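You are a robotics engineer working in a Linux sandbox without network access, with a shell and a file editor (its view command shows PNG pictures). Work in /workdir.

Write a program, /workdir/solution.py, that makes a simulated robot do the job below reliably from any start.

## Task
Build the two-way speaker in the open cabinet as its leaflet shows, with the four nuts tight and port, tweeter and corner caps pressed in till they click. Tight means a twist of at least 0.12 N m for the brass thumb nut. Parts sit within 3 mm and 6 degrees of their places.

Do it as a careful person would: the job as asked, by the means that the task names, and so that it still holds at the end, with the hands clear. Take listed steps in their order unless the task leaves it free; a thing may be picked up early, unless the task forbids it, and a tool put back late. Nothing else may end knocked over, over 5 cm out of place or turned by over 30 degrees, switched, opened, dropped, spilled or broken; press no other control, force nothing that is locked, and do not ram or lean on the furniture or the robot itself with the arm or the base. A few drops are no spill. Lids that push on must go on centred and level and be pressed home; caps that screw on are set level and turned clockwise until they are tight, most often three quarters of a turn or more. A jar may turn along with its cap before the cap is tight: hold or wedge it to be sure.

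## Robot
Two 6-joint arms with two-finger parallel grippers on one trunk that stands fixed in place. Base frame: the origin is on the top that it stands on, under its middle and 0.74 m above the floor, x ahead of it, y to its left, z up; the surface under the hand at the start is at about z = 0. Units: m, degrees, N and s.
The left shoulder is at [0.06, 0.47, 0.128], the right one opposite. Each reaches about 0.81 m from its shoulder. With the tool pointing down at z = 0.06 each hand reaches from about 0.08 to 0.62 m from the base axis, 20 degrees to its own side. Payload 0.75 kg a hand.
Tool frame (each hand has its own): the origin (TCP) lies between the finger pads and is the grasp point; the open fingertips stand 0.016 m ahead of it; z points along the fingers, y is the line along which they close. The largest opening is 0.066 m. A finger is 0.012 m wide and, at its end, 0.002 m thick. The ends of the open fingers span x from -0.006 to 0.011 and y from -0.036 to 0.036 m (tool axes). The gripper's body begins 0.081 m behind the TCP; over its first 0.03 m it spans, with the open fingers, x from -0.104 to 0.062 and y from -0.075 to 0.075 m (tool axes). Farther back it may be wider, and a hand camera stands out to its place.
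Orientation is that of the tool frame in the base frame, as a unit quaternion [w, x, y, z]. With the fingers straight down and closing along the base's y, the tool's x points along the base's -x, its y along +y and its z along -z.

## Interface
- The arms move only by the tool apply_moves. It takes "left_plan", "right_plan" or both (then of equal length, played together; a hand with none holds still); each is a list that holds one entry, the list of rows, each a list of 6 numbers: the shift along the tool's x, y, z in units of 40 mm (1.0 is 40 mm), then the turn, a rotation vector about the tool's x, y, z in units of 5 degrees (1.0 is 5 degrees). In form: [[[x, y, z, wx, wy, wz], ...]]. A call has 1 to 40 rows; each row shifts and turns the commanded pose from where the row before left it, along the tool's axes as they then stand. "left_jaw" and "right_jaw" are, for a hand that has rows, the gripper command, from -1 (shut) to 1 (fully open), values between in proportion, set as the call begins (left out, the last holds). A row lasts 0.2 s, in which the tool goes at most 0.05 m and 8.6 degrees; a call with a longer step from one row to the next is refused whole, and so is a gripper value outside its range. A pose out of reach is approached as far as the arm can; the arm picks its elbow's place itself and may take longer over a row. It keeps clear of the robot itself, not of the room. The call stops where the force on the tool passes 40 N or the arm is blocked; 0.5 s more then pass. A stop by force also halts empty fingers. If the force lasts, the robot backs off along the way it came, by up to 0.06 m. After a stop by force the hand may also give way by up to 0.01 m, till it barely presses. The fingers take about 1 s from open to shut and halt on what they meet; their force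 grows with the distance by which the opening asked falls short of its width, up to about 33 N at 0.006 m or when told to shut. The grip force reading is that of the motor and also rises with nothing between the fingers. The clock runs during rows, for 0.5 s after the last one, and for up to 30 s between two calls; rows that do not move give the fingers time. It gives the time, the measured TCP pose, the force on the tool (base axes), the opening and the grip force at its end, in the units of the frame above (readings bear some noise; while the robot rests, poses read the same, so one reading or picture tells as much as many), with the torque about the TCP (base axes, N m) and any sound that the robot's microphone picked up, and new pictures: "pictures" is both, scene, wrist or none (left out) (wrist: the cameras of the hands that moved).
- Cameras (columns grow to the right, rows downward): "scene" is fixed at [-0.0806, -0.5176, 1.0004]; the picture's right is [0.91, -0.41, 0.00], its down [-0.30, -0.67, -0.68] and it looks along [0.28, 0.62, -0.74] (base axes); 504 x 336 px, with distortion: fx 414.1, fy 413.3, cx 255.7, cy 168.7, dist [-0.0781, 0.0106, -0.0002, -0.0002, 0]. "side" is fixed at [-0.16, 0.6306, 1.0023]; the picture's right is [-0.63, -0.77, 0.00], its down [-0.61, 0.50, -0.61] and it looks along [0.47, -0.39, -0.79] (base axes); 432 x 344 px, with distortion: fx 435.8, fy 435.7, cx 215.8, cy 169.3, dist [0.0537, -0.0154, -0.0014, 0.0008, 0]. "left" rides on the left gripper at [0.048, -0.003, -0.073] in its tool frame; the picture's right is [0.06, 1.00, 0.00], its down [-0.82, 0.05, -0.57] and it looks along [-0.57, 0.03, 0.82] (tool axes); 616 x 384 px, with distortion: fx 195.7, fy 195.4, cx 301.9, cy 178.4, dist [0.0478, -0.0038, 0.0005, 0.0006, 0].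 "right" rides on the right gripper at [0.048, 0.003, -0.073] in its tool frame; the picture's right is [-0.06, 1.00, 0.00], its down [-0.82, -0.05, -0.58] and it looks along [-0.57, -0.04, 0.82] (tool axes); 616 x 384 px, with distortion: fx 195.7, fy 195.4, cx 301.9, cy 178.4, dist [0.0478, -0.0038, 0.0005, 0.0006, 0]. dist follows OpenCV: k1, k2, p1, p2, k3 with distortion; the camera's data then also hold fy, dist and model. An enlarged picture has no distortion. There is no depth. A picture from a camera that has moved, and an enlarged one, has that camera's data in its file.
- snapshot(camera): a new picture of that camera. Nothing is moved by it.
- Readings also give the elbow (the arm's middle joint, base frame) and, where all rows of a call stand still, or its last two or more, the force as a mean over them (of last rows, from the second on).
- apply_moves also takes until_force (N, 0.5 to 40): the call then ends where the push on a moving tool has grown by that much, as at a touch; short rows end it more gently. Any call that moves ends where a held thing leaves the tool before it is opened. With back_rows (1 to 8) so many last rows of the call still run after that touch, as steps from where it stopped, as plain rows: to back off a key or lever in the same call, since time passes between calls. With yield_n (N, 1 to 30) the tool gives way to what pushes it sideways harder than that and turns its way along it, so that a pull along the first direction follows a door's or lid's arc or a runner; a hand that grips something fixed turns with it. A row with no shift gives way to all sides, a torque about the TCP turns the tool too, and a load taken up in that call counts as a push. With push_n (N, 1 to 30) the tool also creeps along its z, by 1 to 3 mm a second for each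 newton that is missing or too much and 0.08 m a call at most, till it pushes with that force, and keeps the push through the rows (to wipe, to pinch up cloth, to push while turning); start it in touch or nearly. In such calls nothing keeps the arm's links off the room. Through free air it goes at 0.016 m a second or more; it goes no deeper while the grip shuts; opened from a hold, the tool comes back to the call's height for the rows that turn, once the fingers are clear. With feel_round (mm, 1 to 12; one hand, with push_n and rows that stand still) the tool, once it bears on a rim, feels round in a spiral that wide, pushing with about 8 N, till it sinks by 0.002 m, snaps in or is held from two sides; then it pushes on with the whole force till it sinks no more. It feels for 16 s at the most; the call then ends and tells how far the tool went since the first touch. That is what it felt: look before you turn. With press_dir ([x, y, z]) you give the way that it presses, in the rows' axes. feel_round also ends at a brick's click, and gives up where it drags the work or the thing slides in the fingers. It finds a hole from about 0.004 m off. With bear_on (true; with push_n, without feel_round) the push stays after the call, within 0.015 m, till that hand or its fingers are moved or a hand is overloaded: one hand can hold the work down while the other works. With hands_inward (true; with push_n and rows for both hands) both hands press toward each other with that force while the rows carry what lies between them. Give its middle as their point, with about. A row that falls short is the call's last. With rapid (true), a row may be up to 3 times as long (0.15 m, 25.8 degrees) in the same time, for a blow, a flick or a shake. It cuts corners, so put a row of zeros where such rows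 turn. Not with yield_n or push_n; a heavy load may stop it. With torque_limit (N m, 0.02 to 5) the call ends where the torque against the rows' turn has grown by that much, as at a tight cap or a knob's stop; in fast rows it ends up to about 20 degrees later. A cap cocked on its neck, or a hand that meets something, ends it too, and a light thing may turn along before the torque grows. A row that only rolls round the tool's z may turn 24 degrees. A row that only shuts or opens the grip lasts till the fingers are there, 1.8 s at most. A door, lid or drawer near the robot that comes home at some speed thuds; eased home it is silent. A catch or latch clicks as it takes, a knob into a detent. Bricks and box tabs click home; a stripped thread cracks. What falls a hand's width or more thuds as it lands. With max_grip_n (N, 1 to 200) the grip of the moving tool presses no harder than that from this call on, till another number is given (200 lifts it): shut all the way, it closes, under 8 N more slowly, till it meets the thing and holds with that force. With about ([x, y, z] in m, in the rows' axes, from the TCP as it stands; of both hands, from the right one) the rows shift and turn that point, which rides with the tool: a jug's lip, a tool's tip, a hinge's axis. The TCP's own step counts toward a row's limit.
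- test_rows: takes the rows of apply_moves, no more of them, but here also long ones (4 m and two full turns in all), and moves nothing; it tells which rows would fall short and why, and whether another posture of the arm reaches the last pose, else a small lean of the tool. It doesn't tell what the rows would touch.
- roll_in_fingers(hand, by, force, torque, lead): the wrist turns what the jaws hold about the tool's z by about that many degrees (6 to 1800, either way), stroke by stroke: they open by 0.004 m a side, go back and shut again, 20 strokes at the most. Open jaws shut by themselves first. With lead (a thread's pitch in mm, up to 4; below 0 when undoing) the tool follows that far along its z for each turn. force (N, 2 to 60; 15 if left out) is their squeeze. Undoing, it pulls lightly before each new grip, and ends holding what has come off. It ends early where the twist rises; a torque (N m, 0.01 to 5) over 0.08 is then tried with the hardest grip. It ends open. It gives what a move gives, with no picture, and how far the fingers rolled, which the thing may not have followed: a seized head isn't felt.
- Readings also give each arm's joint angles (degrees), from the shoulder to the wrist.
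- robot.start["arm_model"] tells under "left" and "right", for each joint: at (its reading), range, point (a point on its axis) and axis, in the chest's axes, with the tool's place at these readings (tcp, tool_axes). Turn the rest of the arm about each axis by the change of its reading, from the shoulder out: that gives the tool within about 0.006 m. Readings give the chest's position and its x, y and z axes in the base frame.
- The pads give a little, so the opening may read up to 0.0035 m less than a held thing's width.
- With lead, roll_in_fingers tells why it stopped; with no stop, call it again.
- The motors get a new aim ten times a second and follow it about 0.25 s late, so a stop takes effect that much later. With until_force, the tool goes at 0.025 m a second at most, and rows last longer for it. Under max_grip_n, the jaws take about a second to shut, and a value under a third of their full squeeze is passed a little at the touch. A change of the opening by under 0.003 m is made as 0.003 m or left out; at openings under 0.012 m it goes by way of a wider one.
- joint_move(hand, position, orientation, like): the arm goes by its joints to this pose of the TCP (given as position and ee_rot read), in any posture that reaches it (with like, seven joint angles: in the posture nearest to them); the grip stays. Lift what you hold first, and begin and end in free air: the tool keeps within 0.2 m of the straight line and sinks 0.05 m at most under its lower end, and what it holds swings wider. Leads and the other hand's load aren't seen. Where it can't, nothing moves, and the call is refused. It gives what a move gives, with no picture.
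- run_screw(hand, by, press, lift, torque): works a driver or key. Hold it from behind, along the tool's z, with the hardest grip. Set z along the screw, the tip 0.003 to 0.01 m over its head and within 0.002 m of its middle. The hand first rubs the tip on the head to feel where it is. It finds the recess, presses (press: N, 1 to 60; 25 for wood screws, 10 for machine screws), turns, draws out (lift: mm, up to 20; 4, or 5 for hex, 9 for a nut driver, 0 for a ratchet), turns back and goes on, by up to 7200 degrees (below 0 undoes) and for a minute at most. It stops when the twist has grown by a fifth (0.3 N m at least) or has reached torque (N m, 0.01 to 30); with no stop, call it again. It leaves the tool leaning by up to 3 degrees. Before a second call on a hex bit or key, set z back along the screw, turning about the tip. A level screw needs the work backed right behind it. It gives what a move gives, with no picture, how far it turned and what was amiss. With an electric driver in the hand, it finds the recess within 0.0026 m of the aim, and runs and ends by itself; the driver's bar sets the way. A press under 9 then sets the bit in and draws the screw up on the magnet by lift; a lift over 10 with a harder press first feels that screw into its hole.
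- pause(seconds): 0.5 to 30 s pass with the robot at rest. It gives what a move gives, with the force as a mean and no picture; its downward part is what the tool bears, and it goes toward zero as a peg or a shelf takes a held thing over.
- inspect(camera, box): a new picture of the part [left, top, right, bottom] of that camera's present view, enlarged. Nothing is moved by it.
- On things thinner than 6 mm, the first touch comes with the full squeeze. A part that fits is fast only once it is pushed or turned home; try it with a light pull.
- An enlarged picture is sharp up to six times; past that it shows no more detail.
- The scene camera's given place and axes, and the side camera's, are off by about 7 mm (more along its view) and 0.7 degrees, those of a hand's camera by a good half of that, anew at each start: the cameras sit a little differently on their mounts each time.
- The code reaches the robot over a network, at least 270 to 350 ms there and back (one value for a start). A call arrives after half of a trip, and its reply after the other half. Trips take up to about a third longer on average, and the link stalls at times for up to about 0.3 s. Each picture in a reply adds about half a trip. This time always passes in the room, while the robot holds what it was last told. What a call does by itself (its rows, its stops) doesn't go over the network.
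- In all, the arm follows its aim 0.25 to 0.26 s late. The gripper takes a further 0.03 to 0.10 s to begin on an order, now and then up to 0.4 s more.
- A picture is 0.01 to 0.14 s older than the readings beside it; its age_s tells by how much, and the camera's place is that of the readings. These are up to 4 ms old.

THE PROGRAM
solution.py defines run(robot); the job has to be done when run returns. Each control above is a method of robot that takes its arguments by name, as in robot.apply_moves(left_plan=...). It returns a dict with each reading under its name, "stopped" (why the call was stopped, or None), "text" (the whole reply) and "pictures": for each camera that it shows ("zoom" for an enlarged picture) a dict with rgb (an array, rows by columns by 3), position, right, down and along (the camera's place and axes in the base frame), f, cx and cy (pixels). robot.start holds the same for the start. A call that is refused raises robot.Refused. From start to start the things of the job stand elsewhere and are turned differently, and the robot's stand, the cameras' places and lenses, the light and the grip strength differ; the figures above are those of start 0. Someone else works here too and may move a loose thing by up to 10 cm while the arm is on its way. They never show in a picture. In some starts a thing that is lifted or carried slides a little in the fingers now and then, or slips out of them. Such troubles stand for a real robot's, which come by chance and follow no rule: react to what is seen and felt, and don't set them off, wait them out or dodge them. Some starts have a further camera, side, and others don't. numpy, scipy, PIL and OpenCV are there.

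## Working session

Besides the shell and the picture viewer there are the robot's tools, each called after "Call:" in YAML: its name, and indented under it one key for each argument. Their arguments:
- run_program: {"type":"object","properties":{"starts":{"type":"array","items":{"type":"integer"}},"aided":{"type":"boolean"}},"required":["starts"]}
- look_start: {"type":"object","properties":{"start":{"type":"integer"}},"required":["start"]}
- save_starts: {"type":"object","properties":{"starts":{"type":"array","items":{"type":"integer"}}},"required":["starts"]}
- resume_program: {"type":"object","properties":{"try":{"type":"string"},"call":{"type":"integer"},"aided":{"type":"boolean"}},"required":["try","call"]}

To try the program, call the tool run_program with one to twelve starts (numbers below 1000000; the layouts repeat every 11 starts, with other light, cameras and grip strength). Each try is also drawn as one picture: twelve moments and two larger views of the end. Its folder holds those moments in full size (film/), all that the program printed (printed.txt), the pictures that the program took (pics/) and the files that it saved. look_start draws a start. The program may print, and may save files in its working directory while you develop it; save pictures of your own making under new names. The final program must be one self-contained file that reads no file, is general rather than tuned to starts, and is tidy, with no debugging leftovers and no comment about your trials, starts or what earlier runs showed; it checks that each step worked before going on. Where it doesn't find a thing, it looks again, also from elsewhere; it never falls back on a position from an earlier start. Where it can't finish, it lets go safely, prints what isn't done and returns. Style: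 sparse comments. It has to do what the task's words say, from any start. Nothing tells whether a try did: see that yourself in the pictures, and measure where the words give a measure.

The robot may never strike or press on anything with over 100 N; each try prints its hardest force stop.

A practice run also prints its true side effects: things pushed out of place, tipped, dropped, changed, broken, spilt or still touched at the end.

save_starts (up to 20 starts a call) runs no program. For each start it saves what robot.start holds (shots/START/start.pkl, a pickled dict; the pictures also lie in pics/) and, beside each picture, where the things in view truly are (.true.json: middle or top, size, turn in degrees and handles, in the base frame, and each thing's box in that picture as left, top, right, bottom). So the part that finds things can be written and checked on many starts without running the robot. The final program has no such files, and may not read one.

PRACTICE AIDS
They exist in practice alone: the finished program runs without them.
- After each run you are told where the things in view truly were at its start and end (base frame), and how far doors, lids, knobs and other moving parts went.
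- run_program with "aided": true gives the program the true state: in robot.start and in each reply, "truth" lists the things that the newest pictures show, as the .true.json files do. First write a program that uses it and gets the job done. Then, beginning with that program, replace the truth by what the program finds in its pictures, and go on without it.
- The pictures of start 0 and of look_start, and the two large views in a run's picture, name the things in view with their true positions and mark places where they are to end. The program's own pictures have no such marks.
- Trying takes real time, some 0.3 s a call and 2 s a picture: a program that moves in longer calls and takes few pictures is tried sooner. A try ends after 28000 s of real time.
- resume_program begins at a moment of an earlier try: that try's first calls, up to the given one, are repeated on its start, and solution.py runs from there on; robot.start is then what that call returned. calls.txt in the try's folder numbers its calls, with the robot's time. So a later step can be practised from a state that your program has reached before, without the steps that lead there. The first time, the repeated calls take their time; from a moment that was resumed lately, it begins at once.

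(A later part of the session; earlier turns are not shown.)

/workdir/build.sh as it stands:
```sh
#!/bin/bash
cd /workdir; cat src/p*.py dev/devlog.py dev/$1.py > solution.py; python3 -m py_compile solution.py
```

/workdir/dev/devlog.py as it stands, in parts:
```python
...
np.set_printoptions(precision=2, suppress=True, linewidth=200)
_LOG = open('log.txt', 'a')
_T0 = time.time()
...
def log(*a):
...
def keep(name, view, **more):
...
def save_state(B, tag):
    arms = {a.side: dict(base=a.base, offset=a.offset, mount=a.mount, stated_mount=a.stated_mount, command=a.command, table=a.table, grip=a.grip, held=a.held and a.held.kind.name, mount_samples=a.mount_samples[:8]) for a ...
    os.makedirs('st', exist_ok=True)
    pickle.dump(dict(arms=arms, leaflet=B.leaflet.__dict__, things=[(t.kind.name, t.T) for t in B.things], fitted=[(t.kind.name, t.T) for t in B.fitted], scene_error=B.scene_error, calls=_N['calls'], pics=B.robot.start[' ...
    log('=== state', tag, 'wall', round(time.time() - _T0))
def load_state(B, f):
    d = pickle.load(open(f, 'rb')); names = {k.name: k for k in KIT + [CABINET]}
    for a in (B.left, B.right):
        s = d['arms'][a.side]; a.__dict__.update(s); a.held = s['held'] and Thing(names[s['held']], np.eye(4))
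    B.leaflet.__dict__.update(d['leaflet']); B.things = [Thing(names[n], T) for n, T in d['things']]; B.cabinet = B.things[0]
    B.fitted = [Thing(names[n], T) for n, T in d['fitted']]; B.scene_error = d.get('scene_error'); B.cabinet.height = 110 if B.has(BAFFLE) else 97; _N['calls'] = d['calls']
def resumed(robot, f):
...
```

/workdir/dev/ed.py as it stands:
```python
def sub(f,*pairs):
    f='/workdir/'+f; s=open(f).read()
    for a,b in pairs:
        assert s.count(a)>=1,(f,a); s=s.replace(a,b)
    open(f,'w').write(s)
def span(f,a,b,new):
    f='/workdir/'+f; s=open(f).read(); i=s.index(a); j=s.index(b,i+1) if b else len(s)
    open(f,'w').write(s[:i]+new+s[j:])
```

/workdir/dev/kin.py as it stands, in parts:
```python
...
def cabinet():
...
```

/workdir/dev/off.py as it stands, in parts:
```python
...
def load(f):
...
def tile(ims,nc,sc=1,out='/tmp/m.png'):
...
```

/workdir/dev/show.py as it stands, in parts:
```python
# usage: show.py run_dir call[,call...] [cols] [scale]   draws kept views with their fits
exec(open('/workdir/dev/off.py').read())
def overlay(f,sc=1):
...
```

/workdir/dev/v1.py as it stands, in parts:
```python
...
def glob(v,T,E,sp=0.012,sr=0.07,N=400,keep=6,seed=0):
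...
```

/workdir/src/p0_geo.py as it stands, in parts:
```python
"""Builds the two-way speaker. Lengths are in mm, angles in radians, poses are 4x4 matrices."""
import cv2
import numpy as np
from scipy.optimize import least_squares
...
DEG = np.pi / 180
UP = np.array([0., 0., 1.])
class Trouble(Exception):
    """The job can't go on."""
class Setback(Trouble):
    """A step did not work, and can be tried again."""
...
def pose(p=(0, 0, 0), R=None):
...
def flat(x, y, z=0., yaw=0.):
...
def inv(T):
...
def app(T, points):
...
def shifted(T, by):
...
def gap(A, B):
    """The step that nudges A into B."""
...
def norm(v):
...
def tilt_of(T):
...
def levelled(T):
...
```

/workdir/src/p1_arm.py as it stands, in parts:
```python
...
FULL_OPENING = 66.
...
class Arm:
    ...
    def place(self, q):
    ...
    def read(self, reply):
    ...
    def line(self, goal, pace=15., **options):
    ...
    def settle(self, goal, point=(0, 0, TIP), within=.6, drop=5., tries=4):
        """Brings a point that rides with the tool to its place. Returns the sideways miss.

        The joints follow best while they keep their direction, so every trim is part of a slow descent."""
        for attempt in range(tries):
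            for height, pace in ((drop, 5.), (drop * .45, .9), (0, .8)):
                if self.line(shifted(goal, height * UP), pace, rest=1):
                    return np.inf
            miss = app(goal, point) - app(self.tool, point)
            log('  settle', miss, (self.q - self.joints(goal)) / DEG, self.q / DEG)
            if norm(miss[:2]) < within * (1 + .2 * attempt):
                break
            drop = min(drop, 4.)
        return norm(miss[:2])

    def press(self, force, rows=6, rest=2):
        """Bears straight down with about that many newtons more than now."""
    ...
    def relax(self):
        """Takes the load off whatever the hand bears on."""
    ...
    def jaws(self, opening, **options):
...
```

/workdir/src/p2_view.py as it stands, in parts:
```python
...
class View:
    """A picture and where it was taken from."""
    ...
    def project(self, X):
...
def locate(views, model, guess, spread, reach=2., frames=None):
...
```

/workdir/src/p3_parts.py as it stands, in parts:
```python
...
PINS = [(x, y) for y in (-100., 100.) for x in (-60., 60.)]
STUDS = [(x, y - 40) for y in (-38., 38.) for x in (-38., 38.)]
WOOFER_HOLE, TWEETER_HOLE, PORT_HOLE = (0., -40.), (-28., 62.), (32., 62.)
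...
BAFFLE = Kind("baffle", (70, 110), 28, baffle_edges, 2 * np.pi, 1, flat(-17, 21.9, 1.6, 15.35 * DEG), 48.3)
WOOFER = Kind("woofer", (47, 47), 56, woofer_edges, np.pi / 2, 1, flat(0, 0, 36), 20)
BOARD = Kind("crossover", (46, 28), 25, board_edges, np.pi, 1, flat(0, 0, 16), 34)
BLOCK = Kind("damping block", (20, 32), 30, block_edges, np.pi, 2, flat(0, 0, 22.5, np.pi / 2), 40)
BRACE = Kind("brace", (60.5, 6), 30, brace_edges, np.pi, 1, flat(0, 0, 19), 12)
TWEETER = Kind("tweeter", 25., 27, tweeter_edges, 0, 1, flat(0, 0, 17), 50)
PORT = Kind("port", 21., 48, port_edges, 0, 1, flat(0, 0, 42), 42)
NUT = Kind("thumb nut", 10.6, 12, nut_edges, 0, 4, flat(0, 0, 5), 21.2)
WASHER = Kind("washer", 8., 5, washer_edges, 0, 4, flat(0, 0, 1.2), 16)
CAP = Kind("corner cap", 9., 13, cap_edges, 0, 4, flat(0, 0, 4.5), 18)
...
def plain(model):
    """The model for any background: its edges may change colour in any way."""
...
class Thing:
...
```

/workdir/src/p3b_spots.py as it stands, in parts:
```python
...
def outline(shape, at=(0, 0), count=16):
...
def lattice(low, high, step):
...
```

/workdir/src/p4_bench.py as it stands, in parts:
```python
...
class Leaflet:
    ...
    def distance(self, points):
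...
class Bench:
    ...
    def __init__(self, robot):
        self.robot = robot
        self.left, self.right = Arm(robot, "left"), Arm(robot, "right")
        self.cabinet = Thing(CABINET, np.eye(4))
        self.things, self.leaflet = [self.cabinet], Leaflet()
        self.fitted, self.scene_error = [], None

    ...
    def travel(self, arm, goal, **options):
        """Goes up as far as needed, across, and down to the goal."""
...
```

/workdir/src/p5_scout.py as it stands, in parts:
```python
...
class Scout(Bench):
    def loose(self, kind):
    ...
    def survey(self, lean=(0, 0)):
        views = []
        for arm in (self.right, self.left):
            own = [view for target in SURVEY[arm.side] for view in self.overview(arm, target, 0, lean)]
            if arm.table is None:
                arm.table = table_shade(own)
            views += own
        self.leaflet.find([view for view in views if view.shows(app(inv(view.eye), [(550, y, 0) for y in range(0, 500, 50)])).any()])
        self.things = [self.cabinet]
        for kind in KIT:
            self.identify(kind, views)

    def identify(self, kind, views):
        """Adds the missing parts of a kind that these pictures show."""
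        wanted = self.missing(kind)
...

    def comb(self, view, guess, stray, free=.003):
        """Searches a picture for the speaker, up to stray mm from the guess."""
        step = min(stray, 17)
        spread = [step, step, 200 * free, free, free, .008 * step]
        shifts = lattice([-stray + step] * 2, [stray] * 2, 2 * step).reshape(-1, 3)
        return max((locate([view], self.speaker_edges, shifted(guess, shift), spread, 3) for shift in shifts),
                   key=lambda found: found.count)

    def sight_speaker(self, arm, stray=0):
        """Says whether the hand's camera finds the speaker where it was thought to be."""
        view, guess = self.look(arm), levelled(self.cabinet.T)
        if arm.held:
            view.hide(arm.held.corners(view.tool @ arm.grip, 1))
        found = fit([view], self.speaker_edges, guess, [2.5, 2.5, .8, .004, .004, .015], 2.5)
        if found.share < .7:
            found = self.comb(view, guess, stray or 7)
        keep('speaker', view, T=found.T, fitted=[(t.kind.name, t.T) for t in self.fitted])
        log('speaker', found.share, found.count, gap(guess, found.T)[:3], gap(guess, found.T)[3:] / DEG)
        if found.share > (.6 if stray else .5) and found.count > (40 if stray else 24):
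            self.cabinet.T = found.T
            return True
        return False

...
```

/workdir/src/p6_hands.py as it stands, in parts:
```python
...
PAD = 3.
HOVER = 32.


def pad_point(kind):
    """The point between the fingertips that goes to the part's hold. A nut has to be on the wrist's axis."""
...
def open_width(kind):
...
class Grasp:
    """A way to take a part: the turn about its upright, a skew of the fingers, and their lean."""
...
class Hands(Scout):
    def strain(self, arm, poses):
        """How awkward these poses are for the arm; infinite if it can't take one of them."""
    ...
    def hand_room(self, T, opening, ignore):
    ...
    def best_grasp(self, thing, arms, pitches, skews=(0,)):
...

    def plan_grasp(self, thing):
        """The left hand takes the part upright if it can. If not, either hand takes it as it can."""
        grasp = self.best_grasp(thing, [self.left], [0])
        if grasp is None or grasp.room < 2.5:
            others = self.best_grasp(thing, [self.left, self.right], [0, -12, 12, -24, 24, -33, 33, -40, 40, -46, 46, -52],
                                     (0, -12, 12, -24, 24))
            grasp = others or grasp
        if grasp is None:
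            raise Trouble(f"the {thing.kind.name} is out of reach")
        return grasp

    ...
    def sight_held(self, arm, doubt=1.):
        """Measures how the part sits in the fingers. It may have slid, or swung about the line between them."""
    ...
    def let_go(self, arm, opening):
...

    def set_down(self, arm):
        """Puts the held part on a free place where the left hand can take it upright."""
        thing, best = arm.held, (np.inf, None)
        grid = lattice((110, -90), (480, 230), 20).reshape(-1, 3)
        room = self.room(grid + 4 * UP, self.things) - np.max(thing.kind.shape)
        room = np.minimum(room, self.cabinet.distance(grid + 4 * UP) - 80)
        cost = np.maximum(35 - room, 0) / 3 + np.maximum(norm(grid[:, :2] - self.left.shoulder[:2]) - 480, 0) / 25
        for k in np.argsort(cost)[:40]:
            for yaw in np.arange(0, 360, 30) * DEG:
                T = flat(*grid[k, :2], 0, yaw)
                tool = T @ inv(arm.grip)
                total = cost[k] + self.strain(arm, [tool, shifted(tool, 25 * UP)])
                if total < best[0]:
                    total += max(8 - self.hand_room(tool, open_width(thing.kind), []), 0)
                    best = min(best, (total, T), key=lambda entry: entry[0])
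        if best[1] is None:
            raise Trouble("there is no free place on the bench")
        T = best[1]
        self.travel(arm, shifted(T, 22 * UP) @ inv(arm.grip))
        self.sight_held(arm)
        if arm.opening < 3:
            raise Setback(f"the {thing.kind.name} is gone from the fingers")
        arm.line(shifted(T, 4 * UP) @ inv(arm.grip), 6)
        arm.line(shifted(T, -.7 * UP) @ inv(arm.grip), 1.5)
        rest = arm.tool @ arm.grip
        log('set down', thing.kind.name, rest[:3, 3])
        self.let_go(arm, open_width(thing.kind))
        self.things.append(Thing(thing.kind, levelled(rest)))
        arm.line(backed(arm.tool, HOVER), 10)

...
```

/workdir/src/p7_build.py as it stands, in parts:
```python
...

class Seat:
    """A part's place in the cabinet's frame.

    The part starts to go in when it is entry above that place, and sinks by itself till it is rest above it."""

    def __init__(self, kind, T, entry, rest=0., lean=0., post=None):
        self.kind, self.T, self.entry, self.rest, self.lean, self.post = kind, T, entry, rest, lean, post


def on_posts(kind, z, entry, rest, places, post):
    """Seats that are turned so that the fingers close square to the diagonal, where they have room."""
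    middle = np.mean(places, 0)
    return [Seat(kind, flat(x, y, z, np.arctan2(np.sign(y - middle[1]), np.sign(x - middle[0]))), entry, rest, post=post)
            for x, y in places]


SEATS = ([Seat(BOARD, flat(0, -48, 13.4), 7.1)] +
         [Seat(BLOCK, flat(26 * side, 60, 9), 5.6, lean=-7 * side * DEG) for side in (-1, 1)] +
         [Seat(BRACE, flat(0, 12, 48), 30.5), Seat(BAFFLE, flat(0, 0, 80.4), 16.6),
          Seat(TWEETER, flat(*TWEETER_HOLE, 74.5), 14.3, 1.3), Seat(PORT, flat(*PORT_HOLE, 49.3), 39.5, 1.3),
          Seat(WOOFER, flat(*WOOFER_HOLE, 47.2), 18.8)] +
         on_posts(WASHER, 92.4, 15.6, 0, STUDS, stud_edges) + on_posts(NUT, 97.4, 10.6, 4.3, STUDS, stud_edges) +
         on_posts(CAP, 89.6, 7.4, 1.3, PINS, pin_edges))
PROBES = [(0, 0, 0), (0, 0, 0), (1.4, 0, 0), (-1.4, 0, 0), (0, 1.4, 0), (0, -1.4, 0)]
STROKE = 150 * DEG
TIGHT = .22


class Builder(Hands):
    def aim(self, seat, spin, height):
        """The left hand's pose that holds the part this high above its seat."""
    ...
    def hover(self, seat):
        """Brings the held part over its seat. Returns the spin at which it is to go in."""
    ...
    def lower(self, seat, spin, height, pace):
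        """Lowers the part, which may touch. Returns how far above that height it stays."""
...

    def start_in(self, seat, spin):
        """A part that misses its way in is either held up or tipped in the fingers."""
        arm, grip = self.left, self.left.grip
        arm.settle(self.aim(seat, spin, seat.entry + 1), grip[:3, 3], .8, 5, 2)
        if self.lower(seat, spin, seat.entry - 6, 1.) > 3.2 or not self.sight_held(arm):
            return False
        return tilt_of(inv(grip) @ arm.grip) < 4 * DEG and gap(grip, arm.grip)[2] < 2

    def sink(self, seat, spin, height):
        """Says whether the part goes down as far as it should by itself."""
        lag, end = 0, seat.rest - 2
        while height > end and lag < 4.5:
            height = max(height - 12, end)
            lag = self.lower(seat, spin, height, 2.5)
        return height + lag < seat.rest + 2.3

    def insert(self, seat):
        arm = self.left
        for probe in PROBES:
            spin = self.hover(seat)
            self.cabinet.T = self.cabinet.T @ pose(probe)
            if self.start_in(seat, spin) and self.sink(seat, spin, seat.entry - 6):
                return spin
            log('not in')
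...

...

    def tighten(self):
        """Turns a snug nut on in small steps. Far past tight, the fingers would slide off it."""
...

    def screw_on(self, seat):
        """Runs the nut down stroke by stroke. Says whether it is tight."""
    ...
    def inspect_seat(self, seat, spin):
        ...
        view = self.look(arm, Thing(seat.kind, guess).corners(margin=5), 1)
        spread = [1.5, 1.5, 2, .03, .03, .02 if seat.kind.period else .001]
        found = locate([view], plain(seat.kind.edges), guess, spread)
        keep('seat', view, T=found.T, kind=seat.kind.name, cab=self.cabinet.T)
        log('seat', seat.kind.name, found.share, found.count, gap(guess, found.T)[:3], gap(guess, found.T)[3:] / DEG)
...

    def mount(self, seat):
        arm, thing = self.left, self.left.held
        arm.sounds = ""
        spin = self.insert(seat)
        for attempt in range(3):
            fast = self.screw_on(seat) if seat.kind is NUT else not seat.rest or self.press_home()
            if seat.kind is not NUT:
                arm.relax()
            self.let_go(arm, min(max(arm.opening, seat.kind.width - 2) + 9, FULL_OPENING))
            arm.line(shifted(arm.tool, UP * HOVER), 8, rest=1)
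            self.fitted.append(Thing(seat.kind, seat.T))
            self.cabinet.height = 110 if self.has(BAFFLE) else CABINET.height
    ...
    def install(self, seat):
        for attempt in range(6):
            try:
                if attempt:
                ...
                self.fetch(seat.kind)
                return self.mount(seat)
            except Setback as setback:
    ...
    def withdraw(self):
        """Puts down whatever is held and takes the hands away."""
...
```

```bash
cd /workdir && cp -r src /tmp/src_021 && cat > /tmp/e.py <<'E'
exec(open('/workdir/dev/ed.py').read())
sub('src/p0_geo.py', ('import cv2\n', 'from itertools import cycle\n\nimport cv2\n'))
sub('src/p1_arm.py', ("if norm(miss[:2]) < within * (1 + .2 * attempt):", "if norm(miss[:2]) < within * (1 + .2 * attempt) and abs(miss[2]) < 2:"))
sub('src/p4_bench.py', ("self.fitted, self.scene_error = [], None", "self.fitted, self.rests, self.scene_error = [], [], None"))
sub('src/p5_scout.py',
 ("def comb(self, view, guess, stray, free=.003):", "def comb(self, view, guess, stray, free=2e-4):"),
 ("[2.5, 2.5, .8, .004, .004, .015]", "[2.5, 2.5, .04, 2e-4, 2e-4, .015]"),
 ("""            self.identify(kind, views)

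    def identify""", """            self.identify(kind, views)
        self.rests += [Thing(BAFFLE, levelled(thing.T)) for thing in self.loose(BAFFLE)]

    def identify"""))
span('src/p6_hands.py', '    def set_down(self, arm):', '        self.travel(arm, shifted(T, 22', '''    def free_place(self, arm):
        """A place for the held part from which the left hand can take it upright."""
        thing, kind = arm.held, arm.held.kind
        grid = lattice((110, -90), (500, 580), 20).reshape(-1, 3)
        foot = np.array([(x, y, 4) for scale in (1, .5) for x, y in outline(np.multiply(kind.shape, scale), count=24)])
        far = np.maximum(norm(grid[:, :2] - self.left.shoulder[:2]) - 460, 0) / 25 + norm(grid - thing.T[:3, 3]) / 300
        far += np.maximum(norm(grid[:, :2] - arm.shoulder[:2]) - 560, 0) / 25
        places = [(0, thing.T)]
        for yaw in np.arange(0, 360, 30) * DEG:
            room = self.room(grid[:, None] + app(flat(0, 0, 0, yaw), foot), self.things + self.rests).min(1)
            cost = far + np.maximum(35 - np.minimum(room, self.cabinet.distance(grid + 4 * UP) - 70), 0) / 3
            places += [(cost[k], flat(*grid[k, :2], 0, yaw)) for k in np.flatnonzero(room > 6)]
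        best = np.inf, None
        for cost, T in sorted(places, key=lambda place: place[0])[:3000]:
            tool = T @ inv(arm.grip)
            cost += self.strain(arm, [tool, shifted(tool, 25 * UP)]) if cost < best[0] else np.inf
            if cost < best[0]:
                cost += 2 * max(8 - self.hand_room(tool, open_width(kind), []), 0)
            if cost < best[0] and self.upright_grasp(Thing(kind, T), 4):
                best = cost, T
        if best[1] is None:
            raise Trouble("there is no free place on the bench")
        return best[1]

    def set_down(self, arm):
        thing, T = arm.held, self.free_place(arm)
''')
sub('src/p6_hands.py',
 ("self.things.append(Thing(thing.kind, levelled(rest)))", "self.things.append(Thing(thing.kind, pose((*rest[:2, 3], T[2, 3]), T[:3, :3])))"),
 ('''    def plan_grasp(self, thing):
        """The left hand takes the part upright if it can. If not, either hand takes it as it can."""
        grasp = self.best_grasp(thing, [self.left], [0])
        if grasp is None or grasp.room < 2.5:
            others = self.best_grasp(thing, [self.left, self.right], [0, -12, 12, -24, 24, -33, 33, -40, 40, -46, 46, -52],
                                     (0, -12, 12, -24, 24))
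            grasp = others or grasp
''', '''    def upright_grasp(self, thing, room):
        grasp = self.best_grasp(thing, [self.left], [0])
        return grasp if grasp and grasp.room > room else None

    def plan_grasp(self, thing):
        """The left hand takes the part upright if it can. If not, either hand takes it as it can."""
        grasp = self.upright_grasp(thing, 2.5) or self.best_grasp(thing, [self.left, self.right], PITCHES, SKEWS)
'''),
 ("HOVER = 32.\n", "HOVER = 32.\nPITCHES = (0, -12, 12, -24, 24, -33, 33, -40, 40, -46, 46, -52)\nSKEWS = (0, -12, 12, -24, 24)\n"))
span('src/p7_build.py', 'class Seat:', 'STROKE =', '''class Seat:
    """A part's place in the cabinet's frame.

    The part starts to go in when it is entry above that place, and sinks by itself till it is rest above it.
    A part that snaps in has a ledge to press on: the opening of the fingers for that, and the ledge's height."""

    def __init__(self, kind, T, entry, rest=0., lean=0., post=None, ledge=None):
        self.kind, self.T, self.entry, self.rest = kind, T, entry, rest
        self.lean, self.post, self.ledge = lean, post, ledge


def on_posts(kind, places, z, entry, **more):
    """Seats that are turned so that the fingers close square to the diagonal, where they have room."""
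    middle = np.mean(places, 0)
    return [Seat(kind, flat(x, y, z, np.arctan2(np.sign(y - middle[1]), np.sign(x - middle[0]))), entry, **more)
            for x, y in places]


SEATS = [Seat(BOARD, flat(0, -48, 13.4), 7.1),
         *(Seat(BLOCK, flat(26 * side, 60, 9), 5.6, lean=-7 * side * DEG) for side in (-1, 1)),
         Seat(BRACE, flat(0, 12, 48), 30.5),
         Seat(BAFFLE, flat(0, 0, 80.4), 16.6),
         Seat(TWEETER, flat(*TWEETER_HOLE, 74.5), 14.3, rest=1.3, ledge=(39, 22.5)),
         Seat(PORT, flat(*PORT_HOLE, 49.3), 39.5, rest=1.3, ledge=(34, 48.1)),
         Seat(WOOFER, flat(*WOOFER_HOLE, 47.2), 18.8),
         *on_posts(WASHER, STUDS, 92.4, 15.6, post=stud_edges),
         *on_posts(NUT, STUDS, 97.4, 10.6, rest=4.3, post=stud_edges),
         *on_posts(CAP, PINS, 89.6, 7.4, rest=1.3, post=pin_edges, ledge=(0, 12.5))]
PROBES = np.array([(.3, 0, 0), (.3, 0, 0), (1.2, 0, 0), (-.9, 0, 0), (.3, 1, 0), (.3, -1, 0)])
''')
span('src/p7_build.py', '    def start_in(self', '    def sink(', '''    def start_in(self, seat, spin):
        """A part that misses its way in is either held up or tipped in the fingers. A washer may tip and still be on."""
        arm, grip = self.left, self.left.grip
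        arm.settle(self.aim(seat, spin, seat.entry + 1), grip[:3, 3], .55 if seat.kind is WASHER else .8, 5, 3)
        if self.lower(seat, spin, seat.entry - 6, 1.) > 3.2 or not self.sight_held(arm):
            return False
        if tilt_of(inv(grip) @ arm.grip) > (17 if seat.kind is WASHER else 4) * DEG or gap(grip, arm.grip)[2] > 2:
            return False
        arm.grip = pose(arm.grip[:3, 3], grip[:3, :3])
        return True

''')
span('src/p7_build.py', '    def insert(self', '    def tighten(', '''    def insert(self, seat, probes):
        arm = self.left
        for attempt in range(4):
            spin = self.hover(seat)
            probe = arm.tool[:3, :3] @ next(probes) * (.85 if seat.post else 1.2)
            self.cabinet.T = shifted(self.cabinet.T, probe)
            entered = self.start_in(seat, spin) and self.sink(seat, spin, seat.entry - 6)
            self.cabinet.T = shifted(self.cabinet.T, -probe)
            if entered:
                return spin
            log('not in')
            arm.relax()
            arm.line(shifted(arm.tool, UP * (seat.T[2, 3] + seat.entry + 8 - (arm.tool @ arm.grip)[2, 3])), 4)
        raise Setback(f"the {seat.kind.name} would not go in")

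    def clicked(self):
        return "snap" in self.left.sounds or "click" in self.left.sounds

    def press_home(self, seat, spin):
        """Sets the fingertips on top of the part, and presses harder and harder till there is a click."""
        arm, (opening, ledge) = self.left, seat.ledge
        T = Grasp(arm, spin).tool(seat.kind, self.cabinet.T @ seat.T)
        T = shifted(T, UP * (ledge + seat.rest - seat.kind.hold[2, 3]))
        arm.line(shifted(T, 8 * UP), 4)
        arm.jaws(opening)
        arm.settle(shifted(T, 2 * UP), pad_point(seat.kind), 1., 5, 3)
        arm.line(shifted(T, -UP), 1., rest=1, free=False)
        for step in range(10):
            if self.clicked() or arm.press(5, 3, 1):
                break
            log('press', app(inv(self.cabinet.T), app(arm.tool, pad_point(seat.kind))) - UP * ledge, arm.reply['left_ft_force'], arm.opening)
        arm.relax()
        arm.line(shifted(T, 6 * UP), 4)
        return self.clicked()

''')
span('src/p7_build.py', "        spread = [1.5, 1.5, 2, .03", "        keep('seat'", '''        twist = .02 if seat.kind.period else .001
        seated, raised = (locate([view], plain(seat.kind.edges), guess, [1.5, 1.5, rise, .015 * rise, .015 * rise, twist])
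                          for rise in (.05, 2))
        found = raised if raised.share > seated.share + .1 else seated
        log('seat both', seated.share, gap(guess, seated.T)[:3], raised.share, gap(guess, raised.T)[:3])
''')
sub('src/p7_build.py',
 ("def mount(self, seat):", "def mount(self, seat, probes):"),
 ("spin = self.insert(seat)", "spin = self.insert(seat, probes)"),
 ('''            fast = self.screw_on(seat) if seat.kind is NUT else not seat.rest or self.press_home()
            if seat.kind is not NUT:
                arm.relax()
            self.let_go(arm, min(max(arm.opening, seat.kind.width - 2) + 9, FULL_OPENING))
            arm.line(shifted(arm.tool, UP * HOVER), 8, rest=1)
''', '''            fast = seat.kind is not NUT or self.screw_on(seat)
            if seat.kind is not NUT:
                arm.relax()
            opening = min(max(arm.opening, seat.kind.width - 2) + 9, FULL_OPENING)
            self.let_go(arm, opening)
            above = shifted(arm.tool, UP * HOVER)
            if seat.ledge and not self.clicked():
                fast = self.press_home(seat, spin)
            arm.line(above, 8, rest=1, opening=opening)
'''),
 ('''        for attempt in range(6):
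            try:''', '''        probes = cycle(PROBES)
        for attempt in range(10):
            try:'''),
 ("return self.mount(seat)", "return self.mount(seat, probes)"))
sub('dev/devlog.py', ("scene_error=B.scene_error,", "scene_error=B.scene_error, rests=[t.T for t in B.rests],"),
 ("B.scene_error = d.get('scene_error');", "B.scene_error = d.get('scene_error'); B.rests = [Thing(BAFFLE, T) for T in d.get('rests', [])];"))
E
python3 /tmp/e.py && cat > dev/part.py <<'E'
def main(robot):
    f, n = open('/workdir/dev/resume.txt').read().split()
    B = resumed(robot, f)
    try:
        for seat in SEATS[len(B.fitted):int(n)]:
            B.install(seat); save_state(B, seat.kind.name.split()[-1])
        print('DONE')
    except Trouble as t:
        log('TROUBLE', t); print('TROUBLE', len(B.fitted), t)
    B.withdraw()
E
cat > /tmp/t.py <<'E'
exec(open('/workdir/dev/off.py').read())
exec(open('/workdir/dev/devlog.py').read().replace("open('log.txt', 'a')","open('/dev/null','w')"))
for f in ['runs/021_start8/st/0090*','runs/021_start2/st/0062*','runs/021_start1/st/0056*']:
    B=Builder(FakeRobot); load_state(B,glob.glob(f)[0]); B.rests=[Thing(BAFFLE,levelled(t.T)) for t in B.loose(BAFFLE)]
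    for th in list(B.things[1:]):
        t0=time.time(); g=B.plan_grasp(th)
        if g.arm is B.left and not(g.pitch or g.skew): continue
        a=g.arm; a.held=th; a.grip=inv(Grasp(a,g.spin,0,g.pitch).tool(th.kind,th.T))@th.T; B.things.remove(th); t1=time.time()
        try: T=B.free_place(a); print(f[9:15],th.kind.name,th.T[:2,3].round(),a.side,round(g.pitch/DEG),round(g.room),'->',T[:2,3],round(t1-t0,1),round(time.time()-t1,1))
        except Trouble as e: print(th.kind.name,e)
        a.held=None; B.things.append(th)
E
python3 /tmp/t.py; ./build.sh part; echo "021_start8/st/0427* 12" > dev/resume.txt
```

```text
start8 crossover [ 362. -169.] right 0 26 -> [130. -90.] 0.2 0.6
start8 damping block [496.  -3.] left -24 20 -> [230. 570.] 0.1 0.6
start8 tweeter [ 526. -115.] right -12 51 -> [150. -90.] 0.2 0.7
start8 port [340. -83.] right 0 29 -> [270. -70.] 0.5 0.7
start8 thumb nut [413. -63.] right 0 15 -> [250. -10.] 0.4 0.7
start8 thumb nut [617. -87.] right -24 28 -> [250. -10.] 0.1 0.7
start8 corner cap [144. 231.] left 24 8 -> [210. 390.] 0.4 0.9
start2 crossover [ 126. -148.] right 0 60 -> [150.  30.] 0.2 0.6
start2 damping block [485.  58.] left -12 13 -> [190.  30.] 0.1 0.6
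start2 damping block [ 614. -108.] right -40 50 -> [170.  50.] 0.0 0.6
start2 port [ 366. -176.] right 0 86 -> [190.  30.] 0.4 0.6
start2 thumb nut [328. -62.] right 0 16 -> [190.  30.] 0.5 0.7
start2 thumb nut [464. -96.] right 0 37 -> [190.  30.] 0.3 0.7
start2 washer [ 256. -162.] right 0 30 -> [150.  30.] 0.4 0.8
start2 washer [ 491. -175.] right 0 47 -> [190.  30.] 0.3 0.8
start2 washer [471.   8.] right -12 9 -> [190.  30.] 0.3 0.7
start2 washer [241. 100.] right -12 9 -> [150.  70.] 0.6 0.8
start2 corner cap [174. 408.] left 12 7 -> [190. 550.] 0.3 0.7
start1 damping block [271. -99.] right 0 34 -> [110.  30.] 0.2 0.6
start1 tweeter [ 378. -131.] right 0 35 -> [110.  30.] 0.4 0.6
start1 port [616. -80.] right -33 51 -> [130.  10.] 0.1 0.7
start1 thumb nut [ 516. -119.] right 0 21 -> [130.  10.] 0.2 0.7
start1 washer [ 460. -102.] right 0 22 -> [130.  10.] 0.3 0.7
start1 washer [ 522. -168.] right 0 15 -> [130.  10.] 0.2 0.7
start1 corner cap [383. 247.] left 24 10 -> [390. 390.] 0.4 0.7
```

```bash
cd /workdir && cat > /tmp/t.py <<'E'
exec(open('/workdir/dev/off.py').read())
ims=[]
for s in (0,2,5,8,13,17):
    st=pickle.load(open(f'shots/{s}/start.pkl','rb')); v=View(st['pictures']['scene']); im=v.image[:,:,::-1].copy()
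    P=np.array([(110,-90,0),(500,-90,0),(500,580,0),(110,580,0)],float)
    pts=np.vstack([np.linspace(P[i],P[(i+1)%4],20) for i in range(4)])
    cv2.polylines(im,[v.project(app(inv(v.eye),pts)).astype(np.int32)],True,(0,0,255),1); ims.append(im)
tile(ims,3)
E
python3 /tmp/t.py
```

```text
(no output)
```

View /tmp/m.png

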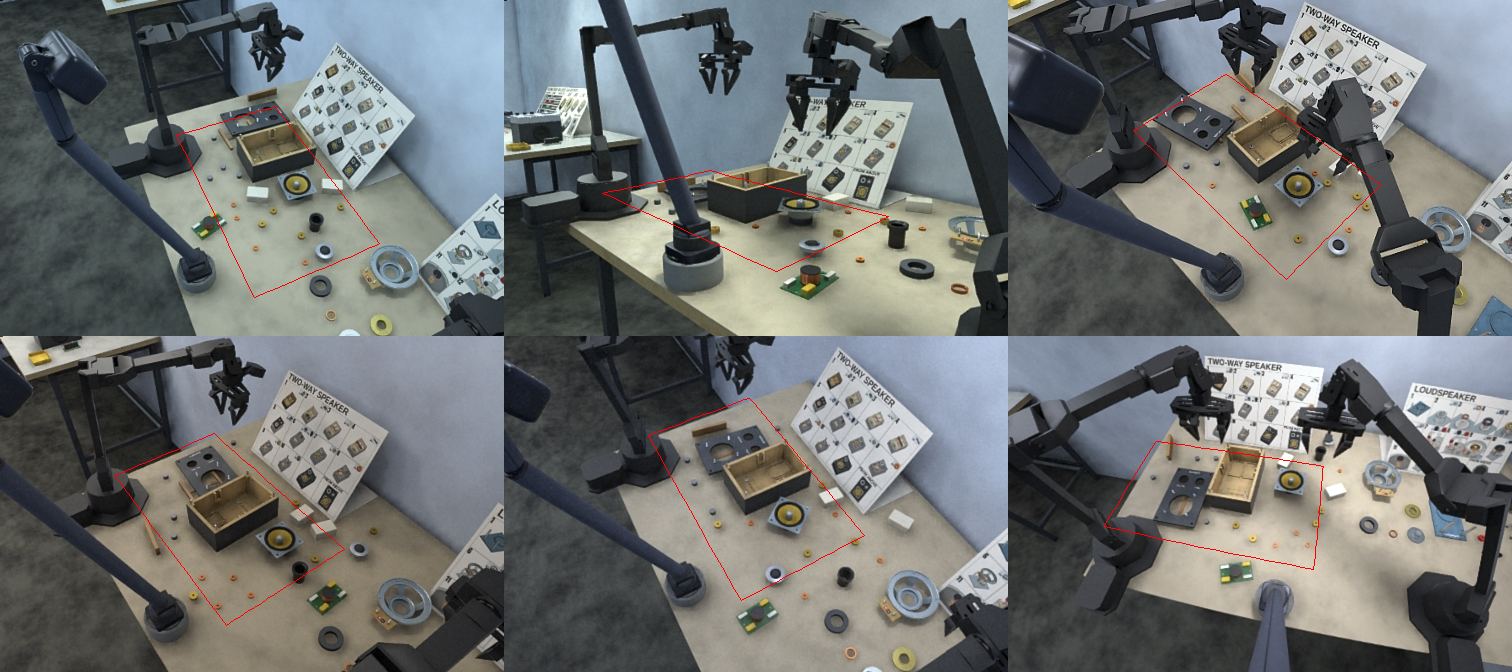

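```bash
cd /workdir && cat > /tmp/e.py <<'E'
exec(open('/workdir/dev/ed.py').read())
sub('src/p6_hands.py', ("lattice((110, -90), (500, 580), 20)", "lattice((110, -90), (500, 530 - np.max(kind.shape)), 20)"))
E
python3 /tmp/e.py; ./build.sh part; cat dev/resume.txt
```

```text
021_start8/st/0427* 12
```

Call:
resume_program:
  try: "021_start8"
  call: 427

```text
start 8: the program ran to its end; ended at 1303 s after 288 calls; force stops 0; side effects: none; picture: runs/022_start8/film.png
truly, at the start (base frame, m): open speaker cabinet middle [0.318, 0.188, 0.049], turned 92.0 degrees; crossover board middle [0.357, -0.172, 0.013], turned 3.0 degrees; wooden brace middle [0.089, 0.258, 0.015], turned 80.0 degrees; damping block middle [0.481, 0.072, 0.015], turned -87.0 degrees; damping block middle [0.494, -0.007, 0.015], turned -108.0 degrees; speaker baffle middle [0.361, 0.401, 0.025], turned -6.0 degrees; square woofer middle [0.357, 0.022, 0.028], turned -91.0 degrees; orange washer middle [0.122, -0.031, 0.003], turned -177.0 degrees; orange washer middle [0.201, 0.017, 0.003], turned -56.0 degrees; orange washer middle [0.135, 0.065, 0.003], turned -159.0 degrees; orange washer middle [0.206, -0.054, 0.003], turned -157.0 degrees; port tube middle [0.336, -0.085, 0.024], turned -63.0 degrees; dome tweeter middle [0.523, -0.119, 0.014], turned -79.0 degrees; brass thumb nut middle [0.087, 0.026, 0.006], turned 155.0 degrees; grey corner cap middle [0.244, 0.472, 0.007], turned -110.0 degrees; brass thumb nut middle [0.506, 0.127, 0.006], turned -142.0 degrees
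truly, at the end (base frame, m): open speaker cabinet middle [0.278, 0.181, 0.049], turned 93.0 degrees; crossover board middle [0.326, 0.184, 0.026], turned 93.0 degrees; wooden brace middle [0.265, 0.181, 0.063], turned 93.0 degrees; damping block middle [0.219, 0.151, 0.024], turned -87.0 degrees; damping block middle [0.217, 0.203, 0.024], turned 93.0 degrees; speaker baffle middle [0.278, 0.182, 0.094], turned 93.0 degrees; square woofer middle [0.317, 0.184, 0.075], turned 3.0 degrees; orange washer middle [0.282, 0.144, 0.095], turned 125.0 degrees; orange washer middle [0.354, 0.223, 0.095], turned 58.0 degrees; orange washer middle [0.357, 0.148, 0.095], turned -111.0 degrees; orange washer middle [0.278, 0.219, 0.095], turned -123.0 degrees; port tube middle [0.214, 0.21, 0.073], turned 15.0 degrees; dome tweeter middle [0.217, 0.151, 0.089], turned -31.0 degrees; brass thumb nut middle [0.087, 0.026, 0.006], turned 155.0 degrees; grey corner cap middle [0.244, 0.472, 0.007], turned -110.0 degrees; brass thumb nut middle [0.506, 0.127, 0.006], turned -142.0 degrees
DONE
```

```bash
cd /workdir; ls runs | tail -3; grep -vE "  settle|shut|sight " runs/022_start8/log.txt | grep -E "take|press|seat|not in|SETBACK|NOT|lower 9.6|held washer|===|~|speaker|post|set down" | cut -c1-150 | head -130
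```

```text
021_start2
021_start8
022_start8
[435 836s] take tweeter right spin 45.0 pitch -12.0 room 67.43 miss 0.11 high 1.05
[443 851s] set down tweeter [149.96 -90.29  -0.35]
[458 884s] take tweeter left spin 180.0 pitch 0.0 room 37.57 miss 0.93 high 1.7
[465 894s] speaker 0.5 34 [-0.37 -0.56  0.01] [-0.    0.   -0.06]
[468 899s] speaker 0.71 79 [-0.56  0.39 -0.01] [-0.   -0.   -0.18]
[471 903s] speaker 0.55 37 [ 0.14 -0.62  0.  ] [ 0.   -0.    0.11]
[475 907s] speaker 0.54 31 [ 0.02 -0.06  0.01] [-0.    0.   -0.03]
[496 941s] press [-28.76  61.71  75.91] [1.9, -3.6, 16.5] 39.6
[497 943s]   ~ apply_moves {'heard': 'snap'}
[497 943s] press [-28.41  62.09  75.05] [1.1, -2.4, 12.9] 39.6
[501 947s] speaker 0.73 108 [0.03 0.31 0.01] [-0.    0.   -0.26]
[502 947s] seat both 0.99 [ 0.23  0.09 -0.02] 0.99 [ 0.35  0.1  -0.32]
[502 947s] seat tweeter 0.99 73 [ 0.23  0.09 -0.02] [-0.  0. -0.]
[502 947s] === state tweeter wall 560
[509 965s] take port right spin 60.0 pitch 0.0 room 29.5 miss 0.96 high -0.61
[517 977s] set down port [269.97 -69.45   0.92]
[529 1005s] take port left spin 135.0 pitch 0.0 room 43.76 miss 0.86 high -1.15
[536 1016s] speaker 0.78 70 [-0.06  0.11  0.01] [-0.   -0.   -0.04]
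[540 1020s] speaker 0.82 86 [-0.06 -0.23  0.01] [-0. -0. -0.]
[557 1050s] press [31.7  61.78 50.52] [-0.4, 0.2, 14.3] 34.3
[558 1052s]   ~ apply_moves {'heard': 'snap'}
[558 1052s] press [32.33 62.08 49.34] [-0.7, 0.1, 13.7] 34.3
[562 1056s] speaker 0.79 159 [0.84 0.2  0.01] [-0.   -0.   -0.02]
[563 1056s] seat both 0.67 [0.38 0.24 0.01] 0.68 [0.33 0.15 0.52]
[563 1056s] seat port 0.67 38 [0.38 0.24 0.01] [ 0. -0.  0.]
[563 1056s] === state port wall 671
[573 1075s] take woofer left spin 270.0 pitch 0.0 room 33.82 miss 0.85 high -0.71
[594 1108s] speaker 0.88 121 [-0.02  0.42  0.04] [-0.   -0.    0.02]
[595 1108s] seat both 0.96 [ 0.13 -0.1   0.06] 0.96 [ 0.27 -0.07  0.37]
[595 1108s] seat woofer 0.96 108 [ 0.13 -0.1   0.06] [-0.   -0.   -0.02]
[595 1108s] === state woofer wall 715
[604 1127s] take washer left spin 270.0 pitch 0.0 room 21.0 miss 0.71 high 0.58
[608 1131s] held washer 0.92 35 [-0.16  0.18  0.34] [0.16 0.43 0.  ]
[610 1137s] held washer 0.95 36 [-0.09  0.07  0.12] [-0.19 -0.14  0.  ]
[611 1137s] speaker 0.8 78 [ 0.06 -0.31  0.  ] [-0.    0.   -0.09]
[612 1137s] post 0.81 26 [ 0.6  -0.25 -0.  ]
[620 1152s] lower 9.6 [ 0.08 -0.34  1.15] [-0.2, -0.2, 2.3] 14.5
[621 1152s] held washer 0.89 34 [ 0.   -0.08 -0.07] [ 0.14  0.06 -0.  ]
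[626 1159s] speaker 0.87 94 [-0.78  0.52  0.02] [-0.    0.    0.22]
[627 1159s] seat both 0.95 [0.04 0.14 0.  ] 0.97 [-0.08  0.13  0.42]
[627 1159s] seat washer 0.95 61 [0.04 0.14 0.  ] [ 0. -0.  0.]
[627 1159s] === state washer wall 763
[633 1172s] take washer left spin 285.0 pitch 0.0 room 26.76 miss 0.44 high 1.46
[637 1176s] held washer 0.92 35 [0.   0.19 0.43] [-0.27  0.2   0.  ]
[639 1184s] held washer 0.92 36 [-0.11 -0.09  0.17] [ 0.07  0.19 -0.  ]
[640 1184s] speaker 0.84 87 [0.32 0.05 0.  ] [-0.    0.   -0.05]
[641 1184s] post 0.91 29 [-0.04 -0.58  0.  ]
[646 1194s] lower 9.6 [-0.37 -0.47  1.54] [0.8, 0.0, 2.8] 14.5
[647 1194s] held washer 0.9 35 [-0.01 -0.01 -0.  ] [ 0.11 -0.03 -0.  ]
[652 1201s] speaker 0.83 87 [0.3  0.63 0.01] [-0.    0.   -0.07]
[653 1201s] seat both 0.92 [ 0.27 -1.05  0.  ] 0.92 [ 0.22 -1.04  0.25]
[653 1201s] seat washer 0.92 59 [ 0.27 -1.05  0.  ] [ 0. -0. -0.]
[653 1201s] === state washer wall 813
[659 1216s] take washer left spin 285.0 pitch 0.0 room 8.2 miss 0.87 high -1.08
[663 1220s] held washer 0.92 35 [-0.17  0.12  0.24] [-0.35  0.25  0.  ]
[665 1225s] held washer 0.9 35 [-0.08 -0.05  0.1 ] [ 0.11  0.16 -0.  ]
[666 1225s] speaker 0.62 97 [-0.76  0.04 -0.02] [-0.    0.   -0.09]
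[667 1225s] post 1.0 32 [-0.76 -0.34  0.  ]
[678 1245s] lower 9.6 [ 0.08 -0.08  0.53] [0.0, -0.8, 2.4] 14.5
[679 1245s] held washer 0.92 35 [-0.02 -0.02  0.05] [ 0.2  -0.12  0.  ]
[684 1253s] speaker 0.72 93 [ 0.52  0.52 -0.01] [-0.    0.    0.08]
[685 1253s] seat both 0.97 [-0.7  0.7  0. ] 0.97 [-0.73  0.69  0.15]
[685 1253s] seat washer 0.97 62 [-0.7  0.7  0. ] [-0. -0.  0.]
[685 1253s] === state washer wall 875
[691 1266s] take washer left spin 285.0 pitch 0.0 room 56.11 miss 0.36 high 0.45
[695 1270s] held washer 0.89 34 [-0.04  0.09  0.95] [0.07 0.1  0.  ]
[697 1276s] held washer 0.95 36 [-0.11  0.09  0.21] [-0.35  0.15  0.  ]
[698 1276s] speaker 0.73 120 [ 0.48 -0.95 -0.02] [0. 0. 0.]
[699 1276s] post 1.0 32 [-0.59 -0.71  0.  ]
[707 1291s] lower 9.6 [-0.25  0.48  0.67] [-1.1, -0.5, 3.0] 14.5
[708 1291s] held washer 0.95 36 [-0.07 -0.04  0.13] [-0.05 -0.19  0.  ]
[713 1298s] speaker 0.76 124 [ 0.22  0.66 -0.02] [-0. -0. -0.]
[714 1298s] seat both 0.94 [ 0.25 -0.28  0.  ] 0.94 [ 0.13 -0.29  0.4 ]
[714 1298s] seat washer 0.94 60 [ 0.25 -0.28  0.  ] [ 0. -0. -0.]
[714 1298s] === state washer wall 932
```

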